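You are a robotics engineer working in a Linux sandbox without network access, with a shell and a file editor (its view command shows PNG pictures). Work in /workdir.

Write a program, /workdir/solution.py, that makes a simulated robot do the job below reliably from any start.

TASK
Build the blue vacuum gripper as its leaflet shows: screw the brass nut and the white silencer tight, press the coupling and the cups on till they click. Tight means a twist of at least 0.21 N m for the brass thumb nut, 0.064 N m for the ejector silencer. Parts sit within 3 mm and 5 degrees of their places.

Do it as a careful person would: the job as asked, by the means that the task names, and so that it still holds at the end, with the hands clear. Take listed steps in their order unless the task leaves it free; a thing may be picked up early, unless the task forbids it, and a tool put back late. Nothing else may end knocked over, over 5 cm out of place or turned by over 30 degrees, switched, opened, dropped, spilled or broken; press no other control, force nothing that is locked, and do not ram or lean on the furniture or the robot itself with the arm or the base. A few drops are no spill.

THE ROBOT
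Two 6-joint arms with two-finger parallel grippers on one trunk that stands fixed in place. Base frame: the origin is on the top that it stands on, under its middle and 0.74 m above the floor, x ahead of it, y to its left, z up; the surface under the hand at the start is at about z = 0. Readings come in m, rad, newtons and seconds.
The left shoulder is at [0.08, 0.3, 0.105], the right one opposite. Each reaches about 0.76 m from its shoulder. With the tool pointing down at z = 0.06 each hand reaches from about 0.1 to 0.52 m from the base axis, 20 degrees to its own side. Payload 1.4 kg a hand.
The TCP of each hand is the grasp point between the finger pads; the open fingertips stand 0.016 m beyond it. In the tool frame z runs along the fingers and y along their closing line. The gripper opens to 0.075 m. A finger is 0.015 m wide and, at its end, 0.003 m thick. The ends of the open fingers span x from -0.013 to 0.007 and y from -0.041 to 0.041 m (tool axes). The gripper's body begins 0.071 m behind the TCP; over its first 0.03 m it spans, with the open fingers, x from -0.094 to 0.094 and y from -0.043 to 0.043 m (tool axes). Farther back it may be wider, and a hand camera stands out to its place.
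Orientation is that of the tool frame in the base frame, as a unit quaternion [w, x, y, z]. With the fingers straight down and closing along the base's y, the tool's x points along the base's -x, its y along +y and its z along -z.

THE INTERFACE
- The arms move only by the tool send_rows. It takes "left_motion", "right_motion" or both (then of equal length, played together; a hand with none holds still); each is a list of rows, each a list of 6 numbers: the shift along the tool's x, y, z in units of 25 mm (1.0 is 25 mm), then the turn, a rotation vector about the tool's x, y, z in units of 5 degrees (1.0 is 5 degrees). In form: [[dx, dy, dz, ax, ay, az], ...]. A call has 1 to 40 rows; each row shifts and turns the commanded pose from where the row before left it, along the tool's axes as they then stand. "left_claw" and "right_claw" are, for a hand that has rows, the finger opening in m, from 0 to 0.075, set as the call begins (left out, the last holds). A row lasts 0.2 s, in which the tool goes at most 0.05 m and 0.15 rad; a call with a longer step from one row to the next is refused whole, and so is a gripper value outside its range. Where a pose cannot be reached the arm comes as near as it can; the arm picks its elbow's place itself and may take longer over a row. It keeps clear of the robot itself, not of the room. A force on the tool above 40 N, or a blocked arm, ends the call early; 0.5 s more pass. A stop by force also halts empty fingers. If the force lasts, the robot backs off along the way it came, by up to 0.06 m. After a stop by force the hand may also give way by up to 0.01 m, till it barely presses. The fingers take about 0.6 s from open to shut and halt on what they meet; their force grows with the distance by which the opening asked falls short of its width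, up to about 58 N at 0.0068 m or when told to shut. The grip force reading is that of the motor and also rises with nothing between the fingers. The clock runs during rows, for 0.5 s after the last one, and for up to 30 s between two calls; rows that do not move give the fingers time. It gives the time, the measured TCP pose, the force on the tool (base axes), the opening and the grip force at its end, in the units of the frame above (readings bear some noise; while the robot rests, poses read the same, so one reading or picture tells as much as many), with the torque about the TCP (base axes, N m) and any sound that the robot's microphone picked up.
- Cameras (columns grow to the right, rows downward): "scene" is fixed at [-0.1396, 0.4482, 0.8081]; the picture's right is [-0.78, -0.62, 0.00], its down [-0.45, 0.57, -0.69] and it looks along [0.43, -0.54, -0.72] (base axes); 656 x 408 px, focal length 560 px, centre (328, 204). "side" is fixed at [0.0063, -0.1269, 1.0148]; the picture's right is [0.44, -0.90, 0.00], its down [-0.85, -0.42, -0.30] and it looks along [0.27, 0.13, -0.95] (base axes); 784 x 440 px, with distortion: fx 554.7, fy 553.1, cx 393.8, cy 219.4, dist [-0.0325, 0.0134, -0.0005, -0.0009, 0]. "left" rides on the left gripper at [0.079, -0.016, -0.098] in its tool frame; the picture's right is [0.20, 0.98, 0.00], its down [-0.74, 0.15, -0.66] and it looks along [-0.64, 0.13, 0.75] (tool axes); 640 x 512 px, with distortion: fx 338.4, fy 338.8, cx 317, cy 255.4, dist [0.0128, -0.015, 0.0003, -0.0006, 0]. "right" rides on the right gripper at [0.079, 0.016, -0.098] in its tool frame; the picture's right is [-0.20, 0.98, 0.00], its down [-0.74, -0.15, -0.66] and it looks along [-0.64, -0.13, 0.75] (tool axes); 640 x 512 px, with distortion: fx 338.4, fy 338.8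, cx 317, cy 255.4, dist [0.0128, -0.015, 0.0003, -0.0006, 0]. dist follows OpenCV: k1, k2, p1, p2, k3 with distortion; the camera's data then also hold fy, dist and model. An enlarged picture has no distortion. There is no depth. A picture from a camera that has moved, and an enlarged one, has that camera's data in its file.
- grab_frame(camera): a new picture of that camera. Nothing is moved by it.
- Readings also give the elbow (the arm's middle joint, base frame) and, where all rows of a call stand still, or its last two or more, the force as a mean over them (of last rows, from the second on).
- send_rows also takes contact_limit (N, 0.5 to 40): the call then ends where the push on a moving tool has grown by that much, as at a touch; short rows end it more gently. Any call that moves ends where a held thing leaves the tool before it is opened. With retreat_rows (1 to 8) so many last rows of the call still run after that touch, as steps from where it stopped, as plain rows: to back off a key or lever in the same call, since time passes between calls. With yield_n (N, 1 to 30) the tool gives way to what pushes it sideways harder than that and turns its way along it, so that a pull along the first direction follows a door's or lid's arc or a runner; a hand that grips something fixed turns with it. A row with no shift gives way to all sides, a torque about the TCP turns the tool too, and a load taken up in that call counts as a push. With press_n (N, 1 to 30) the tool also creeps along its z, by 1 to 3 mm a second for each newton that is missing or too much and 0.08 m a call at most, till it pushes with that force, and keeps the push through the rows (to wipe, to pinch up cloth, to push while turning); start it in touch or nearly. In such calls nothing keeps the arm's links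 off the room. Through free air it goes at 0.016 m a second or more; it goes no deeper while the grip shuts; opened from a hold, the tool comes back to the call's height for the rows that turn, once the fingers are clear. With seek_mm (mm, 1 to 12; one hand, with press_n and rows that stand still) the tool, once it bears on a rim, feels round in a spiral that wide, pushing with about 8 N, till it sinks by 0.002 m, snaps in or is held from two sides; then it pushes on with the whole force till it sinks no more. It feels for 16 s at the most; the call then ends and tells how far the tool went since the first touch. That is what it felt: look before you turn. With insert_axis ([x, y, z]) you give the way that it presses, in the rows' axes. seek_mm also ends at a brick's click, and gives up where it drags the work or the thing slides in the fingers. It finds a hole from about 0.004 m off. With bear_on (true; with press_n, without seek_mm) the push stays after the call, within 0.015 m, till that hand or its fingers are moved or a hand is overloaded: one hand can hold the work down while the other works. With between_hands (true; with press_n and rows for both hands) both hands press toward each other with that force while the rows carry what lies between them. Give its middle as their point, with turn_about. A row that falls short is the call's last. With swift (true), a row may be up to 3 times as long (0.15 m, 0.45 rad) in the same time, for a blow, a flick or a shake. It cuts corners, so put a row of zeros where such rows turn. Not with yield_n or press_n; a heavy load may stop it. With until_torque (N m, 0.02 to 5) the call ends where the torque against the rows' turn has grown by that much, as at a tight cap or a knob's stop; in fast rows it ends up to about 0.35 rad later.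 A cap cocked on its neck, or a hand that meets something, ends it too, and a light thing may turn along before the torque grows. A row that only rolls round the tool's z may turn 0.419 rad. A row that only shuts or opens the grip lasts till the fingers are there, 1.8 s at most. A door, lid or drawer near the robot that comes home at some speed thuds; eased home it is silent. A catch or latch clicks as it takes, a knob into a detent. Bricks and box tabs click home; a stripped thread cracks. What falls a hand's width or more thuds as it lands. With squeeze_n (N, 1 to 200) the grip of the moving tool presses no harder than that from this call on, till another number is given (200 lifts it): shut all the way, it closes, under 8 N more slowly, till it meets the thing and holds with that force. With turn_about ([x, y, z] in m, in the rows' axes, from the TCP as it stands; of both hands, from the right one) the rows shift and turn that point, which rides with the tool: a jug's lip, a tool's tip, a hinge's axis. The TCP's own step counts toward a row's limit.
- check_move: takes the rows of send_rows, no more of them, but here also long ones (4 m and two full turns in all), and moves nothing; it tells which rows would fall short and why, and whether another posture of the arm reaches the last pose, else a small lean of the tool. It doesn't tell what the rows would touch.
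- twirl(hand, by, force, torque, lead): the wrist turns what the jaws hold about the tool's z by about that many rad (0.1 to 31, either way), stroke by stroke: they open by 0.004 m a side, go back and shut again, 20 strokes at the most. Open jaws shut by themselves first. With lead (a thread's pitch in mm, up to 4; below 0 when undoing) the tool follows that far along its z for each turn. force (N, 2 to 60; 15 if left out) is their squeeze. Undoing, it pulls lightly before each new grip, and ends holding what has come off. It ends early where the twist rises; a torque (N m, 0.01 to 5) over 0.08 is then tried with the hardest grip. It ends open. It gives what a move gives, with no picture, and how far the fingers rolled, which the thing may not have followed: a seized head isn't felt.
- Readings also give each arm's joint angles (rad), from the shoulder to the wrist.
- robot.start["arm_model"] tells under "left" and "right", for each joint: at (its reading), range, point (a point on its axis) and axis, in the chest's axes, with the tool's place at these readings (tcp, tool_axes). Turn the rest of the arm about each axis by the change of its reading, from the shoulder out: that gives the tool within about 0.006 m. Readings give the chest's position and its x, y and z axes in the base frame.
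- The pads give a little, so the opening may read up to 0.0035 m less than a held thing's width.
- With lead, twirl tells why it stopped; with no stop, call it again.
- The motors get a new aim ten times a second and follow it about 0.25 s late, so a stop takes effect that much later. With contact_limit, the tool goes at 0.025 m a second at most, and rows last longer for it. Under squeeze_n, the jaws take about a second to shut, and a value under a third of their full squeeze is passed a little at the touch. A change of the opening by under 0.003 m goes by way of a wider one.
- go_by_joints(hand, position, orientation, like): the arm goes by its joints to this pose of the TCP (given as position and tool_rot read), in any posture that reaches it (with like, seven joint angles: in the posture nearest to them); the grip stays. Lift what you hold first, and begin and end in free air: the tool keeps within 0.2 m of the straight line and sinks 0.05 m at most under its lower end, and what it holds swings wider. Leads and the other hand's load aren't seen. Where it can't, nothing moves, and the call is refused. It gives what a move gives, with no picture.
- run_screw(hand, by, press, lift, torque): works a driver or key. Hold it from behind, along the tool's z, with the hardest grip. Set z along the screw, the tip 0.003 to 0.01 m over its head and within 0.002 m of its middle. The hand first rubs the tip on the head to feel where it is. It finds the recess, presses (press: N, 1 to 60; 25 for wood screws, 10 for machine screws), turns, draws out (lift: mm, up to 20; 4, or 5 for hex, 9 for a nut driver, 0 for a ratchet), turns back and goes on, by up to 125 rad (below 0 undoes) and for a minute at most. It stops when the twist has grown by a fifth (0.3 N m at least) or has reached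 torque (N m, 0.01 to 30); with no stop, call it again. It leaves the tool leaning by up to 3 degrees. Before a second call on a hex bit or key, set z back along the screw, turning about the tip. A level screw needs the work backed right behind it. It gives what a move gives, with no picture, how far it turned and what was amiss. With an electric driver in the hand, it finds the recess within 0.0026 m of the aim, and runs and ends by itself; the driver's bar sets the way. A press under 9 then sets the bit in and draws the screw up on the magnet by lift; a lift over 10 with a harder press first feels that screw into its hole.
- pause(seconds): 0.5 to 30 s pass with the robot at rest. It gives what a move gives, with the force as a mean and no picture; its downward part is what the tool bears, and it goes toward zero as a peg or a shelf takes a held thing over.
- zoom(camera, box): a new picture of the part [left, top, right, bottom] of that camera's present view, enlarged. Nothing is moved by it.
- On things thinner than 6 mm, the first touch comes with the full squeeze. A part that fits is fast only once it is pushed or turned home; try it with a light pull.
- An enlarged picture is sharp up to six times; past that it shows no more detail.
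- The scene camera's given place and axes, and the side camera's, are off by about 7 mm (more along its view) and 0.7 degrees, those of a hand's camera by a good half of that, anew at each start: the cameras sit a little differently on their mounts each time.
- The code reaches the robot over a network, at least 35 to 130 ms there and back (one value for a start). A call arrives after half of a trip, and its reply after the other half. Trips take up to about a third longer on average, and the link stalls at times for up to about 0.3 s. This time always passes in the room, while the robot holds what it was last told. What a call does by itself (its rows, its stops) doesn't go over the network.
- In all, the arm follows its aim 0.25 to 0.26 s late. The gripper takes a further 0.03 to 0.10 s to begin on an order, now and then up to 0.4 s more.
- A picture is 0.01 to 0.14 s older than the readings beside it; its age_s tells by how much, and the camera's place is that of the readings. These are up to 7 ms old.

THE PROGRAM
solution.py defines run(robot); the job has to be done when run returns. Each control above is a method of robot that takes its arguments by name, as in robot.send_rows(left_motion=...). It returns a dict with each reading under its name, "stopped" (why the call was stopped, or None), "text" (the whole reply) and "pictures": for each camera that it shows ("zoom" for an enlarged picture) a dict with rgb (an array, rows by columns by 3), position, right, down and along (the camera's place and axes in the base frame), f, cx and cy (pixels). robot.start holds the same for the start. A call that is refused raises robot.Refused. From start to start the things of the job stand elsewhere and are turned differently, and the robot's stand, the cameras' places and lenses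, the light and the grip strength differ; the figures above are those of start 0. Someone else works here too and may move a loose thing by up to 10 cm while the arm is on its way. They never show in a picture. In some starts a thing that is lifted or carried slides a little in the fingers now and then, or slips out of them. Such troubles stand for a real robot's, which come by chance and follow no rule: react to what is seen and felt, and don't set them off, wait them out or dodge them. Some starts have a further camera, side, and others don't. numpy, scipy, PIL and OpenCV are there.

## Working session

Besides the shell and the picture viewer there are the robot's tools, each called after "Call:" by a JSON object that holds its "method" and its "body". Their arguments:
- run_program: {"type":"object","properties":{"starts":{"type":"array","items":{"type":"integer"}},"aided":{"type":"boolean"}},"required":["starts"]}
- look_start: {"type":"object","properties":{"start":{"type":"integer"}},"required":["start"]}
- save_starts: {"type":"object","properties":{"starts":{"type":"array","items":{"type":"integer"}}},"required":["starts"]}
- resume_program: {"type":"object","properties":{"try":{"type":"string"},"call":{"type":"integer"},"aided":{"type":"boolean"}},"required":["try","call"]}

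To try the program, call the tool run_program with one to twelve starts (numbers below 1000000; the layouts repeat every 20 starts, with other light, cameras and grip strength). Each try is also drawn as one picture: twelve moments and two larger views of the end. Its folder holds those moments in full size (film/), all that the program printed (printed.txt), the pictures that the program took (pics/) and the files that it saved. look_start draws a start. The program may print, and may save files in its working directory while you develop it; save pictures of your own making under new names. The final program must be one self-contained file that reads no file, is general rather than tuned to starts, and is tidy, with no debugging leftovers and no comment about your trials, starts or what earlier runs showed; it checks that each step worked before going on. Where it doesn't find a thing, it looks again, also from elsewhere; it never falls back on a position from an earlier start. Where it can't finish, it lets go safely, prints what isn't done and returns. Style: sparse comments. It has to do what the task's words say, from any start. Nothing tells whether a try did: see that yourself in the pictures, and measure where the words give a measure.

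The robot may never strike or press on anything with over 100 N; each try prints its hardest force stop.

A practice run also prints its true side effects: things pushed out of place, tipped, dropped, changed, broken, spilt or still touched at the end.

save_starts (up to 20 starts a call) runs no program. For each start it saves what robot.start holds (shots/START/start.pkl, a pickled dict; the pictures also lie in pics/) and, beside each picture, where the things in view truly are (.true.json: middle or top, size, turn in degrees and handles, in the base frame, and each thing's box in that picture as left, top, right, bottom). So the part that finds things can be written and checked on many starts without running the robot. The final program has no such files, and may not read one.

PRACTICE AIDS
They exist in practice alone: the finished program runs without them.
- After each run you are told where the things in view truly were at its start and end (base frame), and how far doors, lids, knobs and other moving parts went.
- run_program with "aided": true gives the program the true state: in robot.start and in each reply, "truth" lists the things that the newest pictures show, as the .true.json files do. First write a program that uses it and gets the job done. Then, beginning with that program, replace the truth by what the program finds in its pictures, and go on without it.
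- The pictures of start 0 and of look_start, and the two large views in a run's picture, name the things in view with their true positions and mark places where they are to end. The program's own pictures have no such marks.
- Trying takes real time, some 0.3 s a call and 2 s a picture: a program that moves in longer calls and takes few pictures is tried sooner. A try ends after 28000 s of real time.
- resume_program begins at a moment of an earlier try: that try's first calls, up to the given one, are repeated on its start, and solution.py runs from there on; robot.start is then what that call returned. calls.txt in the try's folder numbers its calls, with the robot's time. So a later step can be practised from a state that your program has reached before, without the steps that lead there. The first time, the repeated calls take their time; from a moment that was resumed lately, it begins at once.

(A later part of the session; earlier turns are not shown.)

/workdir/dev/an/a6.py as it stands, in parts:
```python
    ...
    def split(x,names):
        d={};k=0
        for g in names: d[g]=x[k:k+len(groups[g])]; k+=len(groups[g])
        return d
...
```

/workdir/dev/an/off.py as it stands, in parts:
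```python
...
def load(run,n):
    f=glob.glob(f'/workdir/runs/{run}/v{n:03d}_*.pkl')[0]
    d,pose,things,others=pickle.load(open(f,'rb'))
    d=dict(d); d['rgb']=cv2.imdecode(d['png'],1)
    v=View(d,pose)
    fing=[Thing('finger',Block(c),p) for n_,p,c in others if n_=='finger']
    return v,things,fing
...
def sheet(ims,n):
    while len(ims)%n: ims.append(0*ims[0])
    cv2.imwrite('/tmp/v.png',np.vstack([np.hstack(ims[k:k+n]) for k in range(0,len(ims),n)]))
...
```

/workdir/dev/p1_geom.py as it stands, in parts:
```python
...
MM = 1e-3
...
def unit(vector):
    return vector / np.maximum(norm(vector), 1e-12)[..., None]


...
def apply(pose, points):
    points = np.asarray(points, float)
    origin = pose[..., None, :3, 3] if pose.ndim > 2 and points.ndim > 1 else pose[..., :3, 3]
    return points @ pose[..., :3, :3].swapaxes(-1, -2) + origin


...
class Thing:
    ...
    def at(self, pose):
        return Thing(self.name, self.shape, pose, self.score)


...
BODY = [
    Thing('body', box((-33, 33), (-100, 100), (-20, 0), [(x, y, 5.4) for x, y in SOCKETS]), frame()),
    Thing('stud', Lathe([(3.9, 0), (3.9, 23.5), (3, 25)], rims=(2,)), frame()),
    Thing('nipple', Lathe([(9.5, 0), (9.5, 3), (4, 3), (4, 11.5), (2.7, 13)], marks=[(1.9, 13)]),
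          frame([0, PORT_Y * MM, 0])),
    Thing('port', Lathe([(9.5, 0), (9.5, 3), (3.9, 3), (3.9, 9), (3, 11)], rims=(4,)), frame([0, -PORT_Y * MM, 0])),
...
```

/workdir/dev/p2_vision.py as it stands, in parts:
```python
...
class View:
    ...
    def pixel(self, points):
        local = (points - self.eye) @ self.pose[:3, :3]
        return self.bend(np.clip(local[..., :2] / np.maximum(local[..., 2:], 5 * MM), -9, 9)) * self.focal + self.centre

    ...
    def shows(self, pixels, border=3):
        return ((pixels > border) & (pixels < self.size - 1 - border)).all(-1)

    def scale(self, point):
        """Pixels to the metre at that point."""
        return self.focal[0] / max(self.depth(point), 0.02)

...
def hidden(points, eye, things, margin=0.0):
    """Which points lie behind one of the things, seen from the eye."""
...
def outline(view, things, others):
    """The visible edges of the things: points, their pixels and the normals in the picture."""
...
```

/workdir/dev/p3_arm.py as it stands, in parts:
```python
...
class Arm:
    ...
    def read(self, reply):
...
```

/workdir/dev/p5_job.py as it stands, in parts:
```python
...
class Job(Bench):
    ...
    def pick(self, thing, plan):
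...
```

```bash
cd /workdir; for s in 1 4; do grep 'peck\|FITTED\|press\|down\|twirl\|FAIL\|Trouble\|Error' runs/016_start$s/log.txt | grep -v MARK| cut -c1-150; grep 'twirl\|click\|heard\|sound' runs/016_start$s/texts.txt | sed 's/.*} //; s/[a-z]* joints allow[^|]*|//' | cut -c1-420; done
```

```text
[112 #46] peck coupling 0 -2.82 [ 1.  -0.6 12.8]mm F [-0.3  1.1  2.8]
[115 #47] peck coupling 1 -2.71 [ 1.7 -0.7 12.7]mm F [ 3.8 -3.6  6.1]
[118 #48] peck coupling 2 -2.41 [ 3.4 -0.7 12.4]mm F [ 1.  -1.1  5.3]
[120 #49] down coupling [ 3.2 -1.1 11.9]mm F [ 1.1 -1.   9.1]
[122 #51] press 6 [  2.9  -0.7  11.9 -17.1 -21.9  -7.7] F [1.  1.6 8.7] []
[124 #52] press 10 [  4.1   0.4  10.9 -17.1 -25.9  -3.7] F [-0.3  0.7 13.9] []
[125 #53] press 14 [  3.4   0.1  10.3 -15.1 -26.   -3.8] F [-1.3  1.4 15.1] []
[127 #54] press 18 [  8.7   0.1  -2.6  -1.2 -37.9  -2. ] F [-0.4  2.8 13.3] []
[128 #55] press 23 [  9.9   0.1  -5.4   4.8 -36.   -2.1] F [ 0.9  0.7 19.9] []
[130 #56] press 28 [  9.3   0.7  -7.9  10.8 -30.1  -2.2] F [ 2.2 -0.9 22.9] []
[134 #61] FITTED coupling 0 0.25 [-1.  -0.3 -0.4  3.8  0.9 -0. ]
[180 #79] peck silencer 0 3.01 [0.  0.7 5. ]mm F [1.5 1.1 1.6]
[183 #80] peck silencer 1 2.49 [-0.4  0.7  5.5]mm F [0.7 0.4 1.4]
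[186 #81] peck silencer 2 3.6 [1.2 1.3 4.4]mm F [-2.8 -1.7  0.3]
[217 #83] twirl [   2.2    0.2    2.     2.6   -1.9 -336.9] w 74.9 M [  0.   0. -80.]mm the twist at the wrist rose to the torque asked for
[217 #84] FITTED silencer 0 0.84 [  0.4  -0.1   3.9  -5.6 -30.9   0. ]
[219 #86] FITTED silencer 0 0.75 [  0.3  -0.5   4.1  -2.9 -17.5   0. ]
[259 #103] peck stem 0 5.61 [-0.2  0.2  6.4]mm F [-0.9  0.1  0.3]
[261 #104] down stem [-0.7  0.   0.4]mm F [-0.8 -0.9  3.5]
[265 #108] FITTED stem 3 0.85 [-0.3 -0.1 -0.2 -2.1  2.  -0. ]
[296 #124] peck stem 0 -0.061 [ 1.8  2.4 12.1]mm F [3.2 3.2 5.2]
[299 #125] peck stem 1 4.3 [0.3 0.9 7.7]mm F [1.8 0.9 1.6]
[302 #126] down stem [0.2 0.3 0.3]mm F [2.2 1.5 4.6]
[306 #130] FITTED stem 1 0.9 [-0.1  0.1  0.1 -9.6  6.2 -0.1]
[340 #147] peck stem 0 5.96 [-0.7 -0.7  6. ]mm F [-3.1 -1.4 -1.7]
[343 #148] down stem [-0.4 -0.4  0.1]mm F [-1.6 -0.7  2. ]
[347 #152] FITTED stem 2 0.87 [ 0.  -0.1 -1.1  0.6  3.5  0. ]
[380 #167] peck stem 0 -0.167 [ 1.4  1.8 12.2]mm F [-5.2 -3.9  0.1]
[383 #168] peck stem 1 -0.522 [ 1.5  0.9 12.5]mm F [2.2 1.  4.3]
[386 #169] peck stem 2 4.64 [ 0.6 -0.7  7.4]mm F [600. 300. 600.]mm
[388 #170] down stem [ 0.8 -0.6  0.3]mm F [3.4 2.  4.8]
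[392 #174] FITTED stem 0 0.9 [ 0.5 -0.  -0.6 -6.3 -9.9 -0.1]
[398 #177] FAIL ob.fit_part(name)
    raise Trouble(f'the {thing.name} is not where it was seen')
<run_path>.Trouble: the plate is not where it was seen
[409 #180] FAIL  job.fit_part(name)
    raise Trouble(f'the {thing.name} is not where it was seen')
<run_path>.Trouble: the nut is not where it was seen
[454 #197] peck cup 0 -0.244 [ 0.2 -0.9  8.2]mm F [ 2.2 -2.3  4.4]
[457 #198] peck cup 1 0.992 [-0.3  1.3  7. ]mm F [ 1.1 -1.6  2.2]
[460 #199] peck cup 2 -0.217 [ 0.5 -1.7  8.2]mm F [-3.4  5.1  0.5]
[462 #200] down cup [ 0.  -1.8  7.5]mm F [-1.6  0.3  4.9]
[464 #202] press 6 [ -0.6  -1.1   7.3 -13.5 -11.6  -2.4] F [-0.5  0.7  7.9] []
[466 #203] press 10 [ -0.5  -1.1   6.7 -10.1  -8.7  -2.8] F [-1.9  2.9 10.1] []
[467 #204] press 14 [-1.5 -2.1  6.2 -8.6 -6.4 -2.8] F [-0.4 -0.9 16.3] []
[468 #205] press 18 [-1.5 -2.3  5.  -8.6 -6.4 -2.8] F [ 0.5  0.4 19.8] []
[470 #206] press 23 [-2.1 -2.3  1.9 -3.2 -3.1 -4.7] F [-2.1  1.3 21.3] []
[471 #207] press 28 [-2.5 -2.2 -3.2  5.   5.  -4.7] F [-2.   1.5 23.9] []
[476 #212] FITTED cup 2 0.12 [-2.7 -0.3  2.2 -8.5  3.5 -0.1]
[517 #228] peck cup 0 0.311 [ 1.2 -0.9  7.7]mm F [ 3.3 -5.2  3.6]
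[520 #229] peck cup 1 -1.29 [ 2.  -0.8  9.3]mm F [ 3.  -5.3  3.2]
[523 #230] peck cup 2 -0.163 [ 1.7 -2.   8.2]mm F [-0.7 -0.1  1. ]
[525 #231] down cup [ 2.  -1.5  7.5]mm F [-0.5  1.4  3. ]
[527 #233] press 6 [  1.8  -1.1   6.5 -12.2 -15.4  -0.4] F [-5.5  6.8  1.9] []
[528 #234] press 10 [  0.9  -1.4   5.6  -8.5 -12.8  -2.1] F [-3.2  4.7  8.2] []
[530 #235] press 14 [  0.9  -0.9   5.2  -7.8 -11.   -2.2] F [ 0.7 -1.4 15.3] []
[531 #236] press 18 [ 0.2 -0.5  4.  -2.5 -8.8 -1.1] F [-2.   3.5 15.2] []
[532 #237] press 23 [ 10.9  -9.6 -38.7  15.1  -2.7   3.6] F [ 0.4 -0.4  8.9] []
[534 #238] press 28 [  9.9 -10.2 -39.5  13.1   2.5   2.8] F [ 2.8 -4.  13.7] []
[539 #243] FITTED cup 1 0.14 [-1.6 -2.5  0.3  3.  -0.9  0. ]
[576 #260] peck cup 0 1.66 [0.1 0.6 6.3]mm F [-0.7 -0.3  1.3]
[579 #261] peck cup 1 3.15 [-0.1  1.3  4.9]mm F [-2.5  1.9 -1.1]
[582 #262] peck cup 2 1.24 [1.1 1.4 6.8]mm F [-3.   3.1 -2.2]
[584 #263] down cup [-1.3  1.2  0.6]mm F [-3.5  4.2 -1.2]
[586 #265] press 6 [-0.9  1.5 -0.4  5.4 -0.8 -0.3] F [-2.3  2.1  1.1] ['heard']
[588 #266] press 10 [-0.8  1.8 -1.2  7.7  0.8 -0.1] F [ 0.3 -1.1  7.2] []
[589 #267] press 14 [-0.9  1.4 -1.8  8.   2.8 -0.2] F [-3.9  2.7  9.1] []
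[591 #268] press 18 [-0.4  2.  -2.5 10.2  4.4 -0. ] F [-3.1  2.8 11.9] []
[592 #269] press 23 [-1.3  1.3 -3.1 12.   4.   2.1] F [-0.3  0.2 18.7] []
[593 #270] press 28 [-0.7  1.  -4.3 12.9  8.   0.1] F [-2.5  2.5 23.6] []
[598 #275] FITTED cup 0 0.94 [ -0.1   0.6   0.1  -9.6 -16.5  -0. ]
[598 #275] FAIL (name)
ValueError: max() iterable argument is empty
fingers rolled: 0.384 | strokes: 2 | stopped: the twist at the wrist rose to the torque asked for
 heard: snap
[249 #76] peck coupling 0 1.31 [0.  1.1 8.7]mm F [5.8 4.  5.6]
[252 #77] peck coupling 1 1.43 [-0.3  0.9  8.6]mm F [0.6 1.1 2.3]
[255 #78] peck coupling 2 1.35 [0.1 0.8 8.7]mm F [1.5 2.1 3.2]
[257 #79] down coupling [-0.1  1.2  7.4]mm F [0.2 1.3 7.1]
[259 #81] press 6 [-0.4  0.8  6.2  4.4 -8.7 -2.6] F [1.5 1.4 9.2] []
[260 #82] press 10 [-0.2  1.   5.1  3.7 -6.9 -0.8] F [ 0.5  0.9 11.4] []
[262 #83] press 14 [-0.3  1.4  0.9 -1.2 -0.2 -2.8] F [-0.6 -0.4 13.5] ['heard']
[263 #84] press 18 [-0.22  1.31  0.47  0.68  0.5  -0.97] F [ 2.1  3.4 18.2] []
[264 #85] press 23 [-0.3  1.2 -4.1 -2.6  3.4  1.6] F [-1.9 -2.4 19.8] []
[266 #86] press 28 [-0.3  1.4 -4.9 -5.3  4.5  1.6] F [-0.3  0.7 25.9] []
[270 #91] FITTED coupling 0 0.69 [ -1.2  -0.    2.4   4.9 -10.    0. ]
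[275 #95] FAIL fit_part(name)
    raise Trouble(f'the {thing.name} is not where it was seen')
<run_path>.Trouble: the silencer is not where it was seen
[325 #112] peck stem 0 0.919 [ 1.1  0.6 11.1]mm F [0.5 1.7 4.3]
[329 #113] peck stem 1 0.718 [ 0.5  0.7 11.3]mm F [4.7 3.3 3.5]
[332 #114] peck stem 2 0.631 [ 2.   0.9 11.4]mm F [-1.7 -1.8  1.1]
[335 #115] peck stem 3 6.41 [-1.3 -0.4  5.6]mm F [3.  2.9 1.6]
[337 #116] down stem [-1.1 -0.8  0.8]mm F [-1.7 -2.   0.4]
[341 #120] FITTED stem 0 0.9 [ 0.7  0.1 -0.7 -4.7 -9.1 -0.1]
[385 #139] peck stem 0 5.8 [-0.8  0.4  6.2]mm F [-200.    0. -100.]mm
[387 #140] down stem [-0.3  0.1 -0.6]mm F [-3.4 -0.7  0.2]
[391 #144] FITTED stem 1 0.97 [ 0.6  0.2 -0.8 -4.2  3.  -0. ]
[434 #161] peck stem 0 0.581 [ 2.9 -2.7 11.4]mm F [-0.4 -0.7  2.6]
[437 #162] peck stem 1 0.471 [ 2.  -0.6 11.5]mm F [ 1.3 -2.6  3. ]
[440 #163] peck stem 2 0.923 [ 4.3 -2.6 11.1]mm F [-1.3  1.2  0.8]
[443 #164] peck stem 3 0.63 [ 2.8 -2.5 11.4]mm F [0.2 1.1 0.9]
[446 #165] peck stem 4 0.743 [ 2.5 -2.4 11.3]mm F [-1.5  2.5  0.5]
[449 #166] peck stem 5 0.317 [ 2.8 -4.5 11.7]mm F [ 1.3 -2.6  2.7]
[452 #167] peck stem 6 0.852 [ 4.7 -4.4 11.1]mm F [-1.4  1.7  1.9]
[455 #168] peck stem 7 0.726 [ 3.4 -2.5 11.3]mm F [-0.2  0.5  1.2]
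[457 #169] down stem [ 2.8 -3.5 10.6]mm F [ 0.8 -1.   7.8]
[461 #173] FITTED stem 2 0.19 [-0.4 -2.   3.4  4.8 -3.4  0. ]
[461 #173] FAIL ^^^^^^^^^^^^^^^^^^^^^^^^^^^^^^^^^^^^^^^^^^^^^^
    raise Trouble(f'no free way for the {arm.side} arm')
<run_path>.Trouble: no free way for the left arm
[461 #173] FAIL (name)
ValueError: max() iterable argument is empty
[461 #173] FAIL (name)
ValueError: max() iterable argument is empty
[507 #188] peck cup 0 1.9 [0.5 0.6 6.1]mm F [2.  1.1 2.1]
[510 #189] peck cup 1 2.82 [1.  0.5 5.2]mm F [1.2 0.9 1.3]
[513 #190] peck cup 2 5.43 [0.2 0.2 2.6]mm F [-500.    0. -400.]mm
[515 #191] down cup [0.8 0.5 0.8]mm F [3.  0.7 3.6]
[517 #193] press 6 [ 0.7  1.  -0.3  1.5 -4.   0.5] F [1.2 0.4 6. ] ['heard']
[519 #194] press 10 [ 0.8  0.9 -0.6 -0.5 -4.2  0.5] F [ 0.4 -0.1  9.1] []
[520 #195] press 14 [ 1.   0.8 -1.1 -0.5 -4.3  0.5] F [ 1.4  0.8 12.3] []
[521 #196] press 18 [ 0.9  0.9 -1.5 -0.2 -6.2  0.6] F [ 1.  -0.3 17.7] []
[523 #197] press 23 [ 1.   0.3 -2.   1.8 -6.  -1.4] F [ 0.4  0.7 21.9] []
[524 #198] press 28 [ 1.1  0.1 -2.5  1.8 -6.  -1.4] F [ 0.   0.8 25.4] []
[530 #203] FITTED cup 1 0.87 [ 0.1  0.2 -0.1 -0.3 -3.3 -0. ]
[560 #219] peck cup 0 -10.6 [-1.  -0.6 18.6]mm F [-1.6 -0.2 11.7]
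[563 #220] peck cup 1 -10.6 [-1.2 -0.4 18.6]mm F [ 0.7  2.1 14.3]
[566 #221] peck cup 2 -10.6 [-1.3 -0.8 18.6]mm F [-0.8  0.  12.3]
[568 #222] down cup [-0.8 -0.9 18.4]mm F [ 1.2  1.  16.6]
[570 #224] press 6 [ -1.6  -1.5  18.2  18.2 -20.1  -1.8] F [ 0.6  2.  19.4] []
[571 #225] press 10 [ -2.1  -1.3  17.5  17.1 -16.3  -1.8] F [ 0.9  0.8 22.5] []
[573 #226] press 14 [ -2.7  -2.6  16.    8.  -12.6  -0. ] F [-1.5  1.2 26. ] []
[574 #227] press 18 [ -3.5  -7.   10.5 -21.1  -4.   -0.5] F [-0.1 -1.1 21.5] []
[576 #228] press 23 [ -1.5  -5.  -30.4 -54.2  51.1   2.8] F [-1.9 -0.1  9.5] []
[577 #229] press 28 [ -0.5  -4.2 -31.1 -49.4  48.3  -1. ] F [-0.8 -1.2 16.4] []
[582 #234] FITTED cup 2 0.15 [ -1.1  -0.2  -0.9   2.8 -12.5  -0. ]
[617 #251] peck cup 0 5.86 [-0.3  0.6  2.1]mm F [2.1 1.1 1.9]
[619 #252] down cup [ 0.7 -0.3  0.2]mm F [1.2 1.3 4.1]
[621 #254] press 6 [ 0.7 -0.2 -0.1 -8.6 -5.8 -0.2] F [-1.3 -1.7  5.5] []
[622 #255] press 10 [ 0.4 -0.2 -0.4 -8.6 -5.9  1.8] F [-0.1 -0.2  9.8] []
[624 #256] press 14 [ 0.5 -0.2 -0.8 -8.6 -5.9  1.8] F [-0.7 -0.2 11.9] []
[625 #257] press 18 [ 0.7 -0.3 -1.2 -8.6 -5.9  1.8] F [ 2.   0.5 18.4] []
[626 #258] press 23 [  0.8  -0.4  -1.9 -10.5  -5.6   1.8] F [-2.3 -0.7 21.2] []
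[628 #259] press 28 [  1.   -1.   -2.4 -12.2  -3.4  -0.2] F [-2.3 -0.3 25.4] []
[633 #264] FITTED cup 0 0.83 [ -0.3   0.9   0.4 -14.9  -8.5  -0. ]
[668 #282] peck cup 0 3.84 [0.8 1.  4.2]mm F [ 1.8 -0.1  2.5]
[670 #283] down cup [ 2.3  0.3 -1.2]mm F [1.7 0.5 0.9]
[672 #285] press 6 [ 3.4  0.2 -4.9 -8.3 -3.4  1.7] F [1.8 0.3 1.5] []
[674 #286] press 10 [  4.3  -0.2 -13.4 -12.3   2.6  -0.4] F [0.3 0.  1.2] []
[675 #287] press 14 [  7.7   0.4 -19.4 -16.3  -1.2   1.6] F [-1.   0.   1.7] []
[676 #288] press 18 [  9.9   0.  -24.4 -24.3  -1.    1.6] F [-0.1  0.1  1.2] []
[678 #289] press 23 [ 10.6   0.3 -27.  -26.4  -0.9  -0.4] F [-0.4 -0.8  6. ] []
[679 #290] press 28 [ 10.7   0.2 -27.3 -26.4  -0.9   1.6] F [ 0.7  0.5 10.4] []
[684 #295] FITTED cup 3 0.22 [ 0.2 -0.4  1.2 -0.3 -2.1 -0. ]
 heard: snap
 heard: snap
 heard: snap
```

```bash
cd /workdir; cat > dev/pick.py <<'E'
import sys,glob,cv2,numpy as np,pickle
# usage: pick.py cols width run:tag:name[:i,j] or run:n,n
n=int(sys.argv[1]); w=int(sys.argv[2]); fs=[]
for a in sys.argv[3:]:
    p=a.split(':'); all_=sorted(glob.glob(f'/workdir/runs/{p[0]}/v*.jpg'))
    if p[1][0].isdigit(): fs+=[f for k in p[1].split(',') for f in all_ if int(k.split('-')[0])<=int(f.split('/')[-1][1:4])<=int(k.split('-')[-1])]
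    else:
        g=[f for f in all_ if p[1] in f.split('/')[-1] and (not p[2] or pickle.load(open(f[:-3]+'pkl','rb'))[2][0][0]==p[2])]
        fs+=[g[int(k)] for k in p[3].split(',') if -len(g)<=int(k)<len(g)] if len(p)>3 else g
ims=[cv2.resize(cv2.imread(f),(w,int(w*.8)),interpolation=cv2.INTER_AREA) for f in fs[:30]]
while len(ims)%n: ims.append(0*ims[0])
cv2.imwrite('/tmp/v.png',np.vstack([np.hstack(ims[k:k+n]) for k in range(0,len(ims),n)])); print([f.split('/')[-1][1:4] for f in fs])
E
python dev/pick.py 4 480 016_start4:part:coupling 016_start4:held:coupling:2 016_start4:fitted:coupling 016_start1:held:coupling:3 016_start1:part:silencer 016_start1:held:silencer:2 016_start1:fitted:silencer 016_start4:part:cup:0 016_start4:held:cup:2 016_start4:fitted:cup:0 016_start1:held:cup:2; grep -B3 FAIL runs/016_start1/log.txt | grep -v '^ *raise\|^<' | cut -c1-170 | head -12;  grep -m1 -B4 FAIL runs/016_start4/log.txt | cut -c1-170; grep -m1 -A1 twirl runs/016_start1/texts.txt
```

```text
['030', '034', '041', '023', '030', '034', '039', '041', '071', '075', '082', '086']
    [398 #177] blob dark coupling 90 [ 420.4 -260.4    8.3]mm [0.18 0.   1.   1.  ]
    [398 #177] blob dark coupling 90 [ 418.6 -293.9    8.3]mm [0.3  0.16 1.   1.  ]
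[398 #177] observe right 284 ['rac0', 'cup0', 'nut0', 'cup0', 'cup0', 'cup0']
[398 #177] FAIL ob.fit_part(name)
--
    [409 #179] blob dark coupling 90 [ 345.4 -201.8    8.3]mm [0.88 0.57 0.2  1.  ]
[409 #179] observe right 269 ['rac0', 'cup0', 'nut0', 'cup0', 'cup0', 'cup0']
[409 #180] part nut 0.4 42 [ 338.3 -192.     0.3]mm [-0.04 -1.27  0.3  -0.06  0.09 -0.  ] axis [0.09 0.06]
[409 #180] FAIL  job.fit_part(name)
--
[598 #275] FITTED cup 0 0.94 [ -0.1   0.6   0.1  -9.6 -16.5  -0. ]
[598 #275] MARK cup
    [275 #95] blob dark coupling 90 [335.   10.9   8.3]mm [0.62 0.11 1.   1.  ]
    [275 #95] blob dark coupling 90 [312.  -76.7   8.3]mm [0.92 0.47 0.19 1.  ]
    [275 #95] blob dark coupling 0 [486.1 -62.1  12. ]mm [0.42 0.15 0.36 1.  ]
[275 #95] observe right 78 ['rac0', 'cup0', 'cup0', 'pla0', 'ste0', 'ste0', 'cup0', 'nut0', 'ste0', 'cup0', 'ste0', 'cou90', 'cou90']
[275 #95] FAIL fit_part(name)
#83 twirl {'hand': 'right', 'by': 6, 'force': 15, 'torque': 0.08, 'lead': 1.25} fingers rolled: 0.384 | strokes: 2 | stopped: the twist at the wrist rose to the torque asked for
#84 zoom {'camera': 'right', 'box': [194.59130562641994, 108.98667845446987, 460.1558499899245, 321.43831394527353]} 2.41 times; it has an f, cx and cy of its own
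```

View /tmp/v.png

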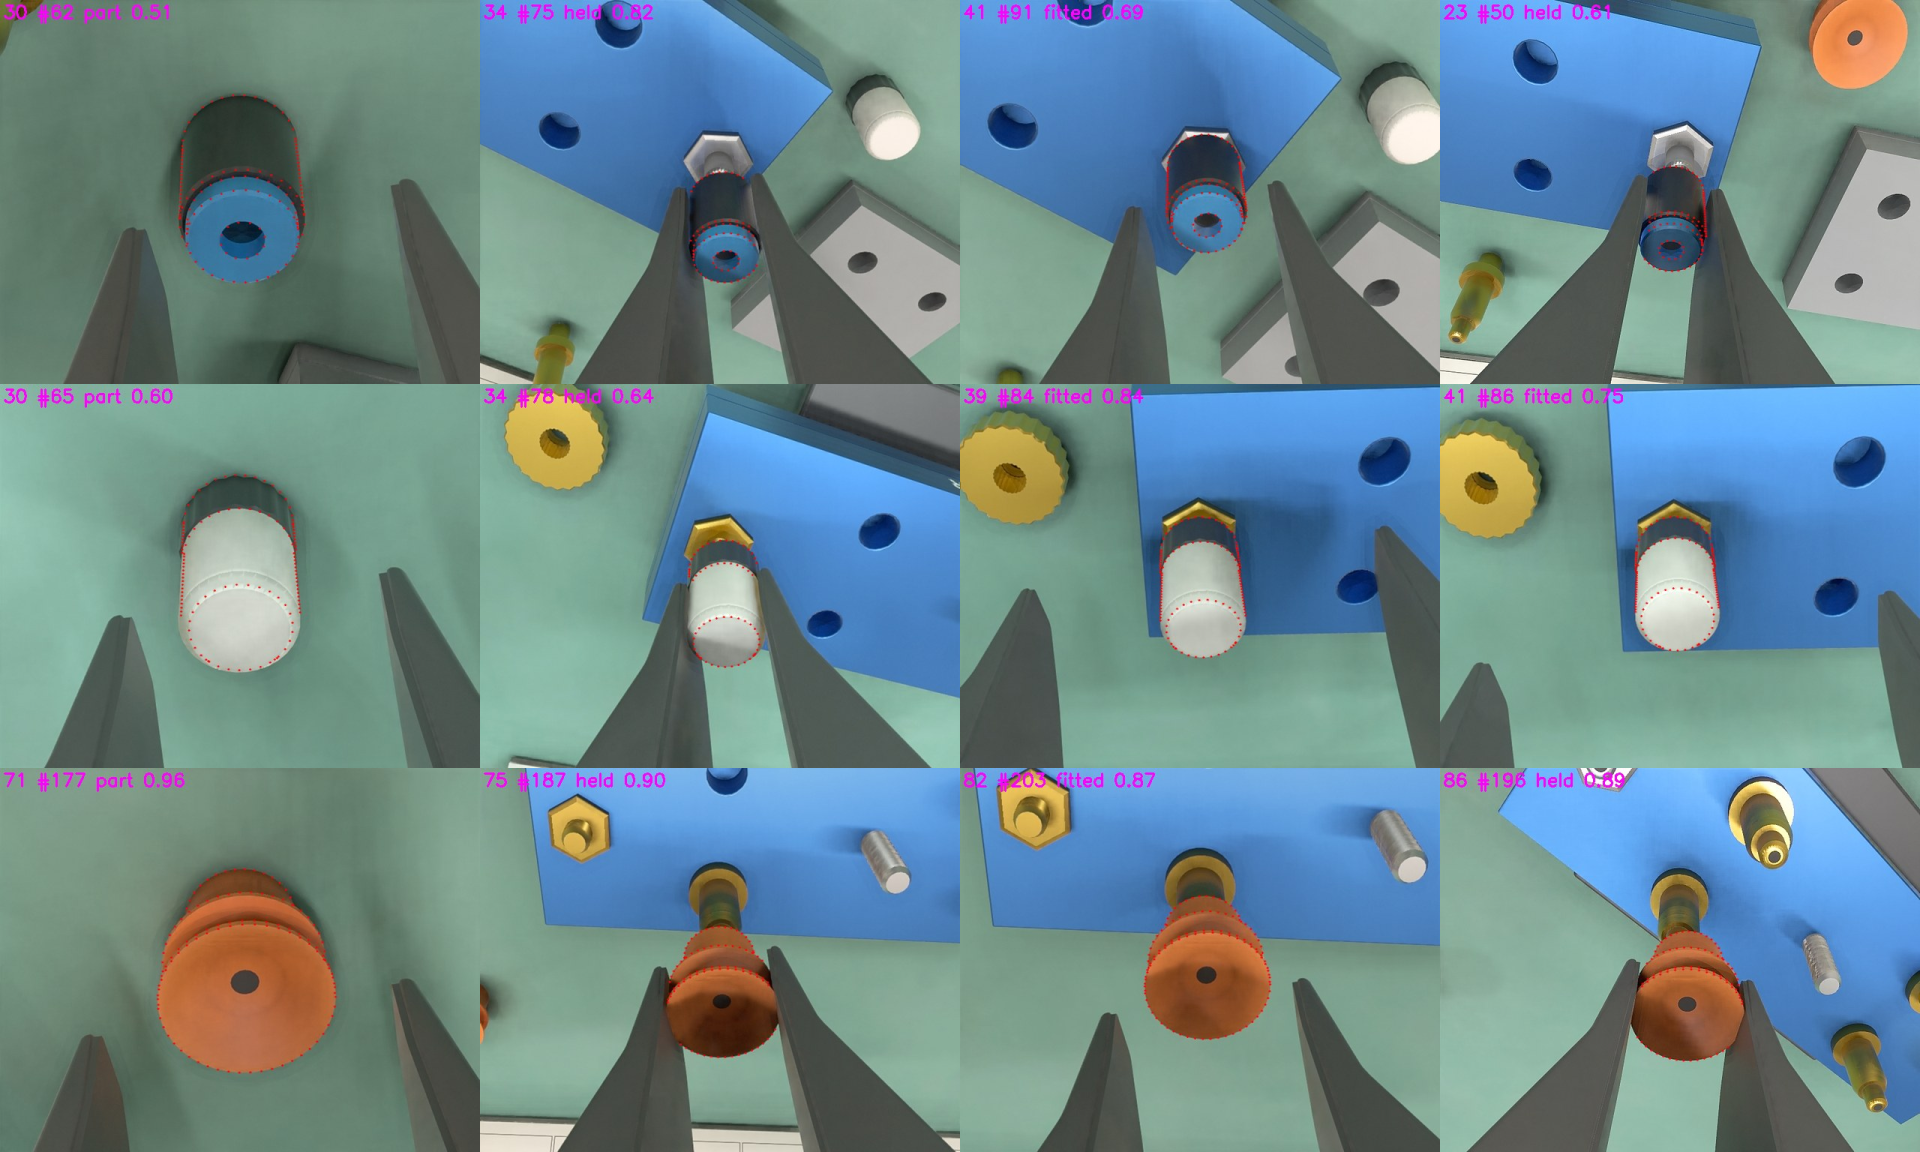

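```bash
cd /workdir; cat > /tmp/s2.py <<'E'
exec(open('/workdir/dev/an/off.py').read())
def crop(v,P,size,z=560):
    c=v.pixel(P); s=size*v.scale(P)
    im=(255*(v.pic['rgb'][:,:,::-1]/255.)**.6).astype(np.uint8)
    k=z/s; M=np.array([[k,0,z/2-k*c[0]],[0,k,z/2-k*c[1]]])
    return cv2.warpAffine(im,M,(z,z),flags=cv2.INTER_CUBIC),M
def show1(v,thing,size=.032):
    im,M=crop(v,thing.middle,size)
    for p in outline(v,[thing],[])[1]: cv2.circle(im,tuple(((M@np.r_[p,1])*8).round().astype(int).tolist()),10,(0,0,255),-1,16,3)
    return im
if __name__=='__main__':
  ims=[]
  C={1:[],2:[],3:[]}
  for run in ('016_start4','016_start1','014_start0','014_start1'):
    for f in sorted(glob.glob(f'/workdir/runs/{run}/v*_body.pkl')):
        n=int(f.split('/')[-1][1:4])
        if n>(30 if run[2]=='6' else 200): continue
        v,th,fi=load(run,n)
        for k in (1,2,3):
            t=BODY[k].at(th[k][1]); P=apply(t.pose,t.shape.corners)
            if v.shows(v.pixel(P),5).all() and not hidden(P[::5],v.eye,fi,3*MM).any(): C[k].append((v.scale(t.middle)*MM*(1-unit(v.eye-t.middle)[2]**2)**.5,run,n,t,v))
  for k in (2,3):
    C[k].sort(key=lambda c:-c[0]); print([(round(c[0],1),c[1],c[2]) for c in C[k][:8]])
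    ims+=[show1(c[4],c[3]) for c in C[k][:3]]
  sheet(ims,3)
E
python /tmp/s2.py
```

```text
[(np.float64(2.5), '016_start1', 26), (np.float64(2.5), '016_start1', 27), (np.float64(2.4), '016_start1', 24), (np.float64(2.4), '016_start1', 20), (np.float64(2.1), '016_start4', 6), (np.float64(2.1), '014_start0', 13), (np.float64(2.0), '014_start1', 13), (np.float64(2.0), '016_start1', 13)]
[(np.float64(4.3), '014_start0', 72), (np.float64(2.1), '014_start1', 3), (np.float64(2.1), '016_start1', 3), (np.float64(2.1), '016_start4', 3), (np.float64(2.0), '014_start0', 3), (np.float64(2.0), '014_start0', 4), (np.float64(2.0), '014_start1', 4), (np.float64(2.0), '016_start4', 9)]
```

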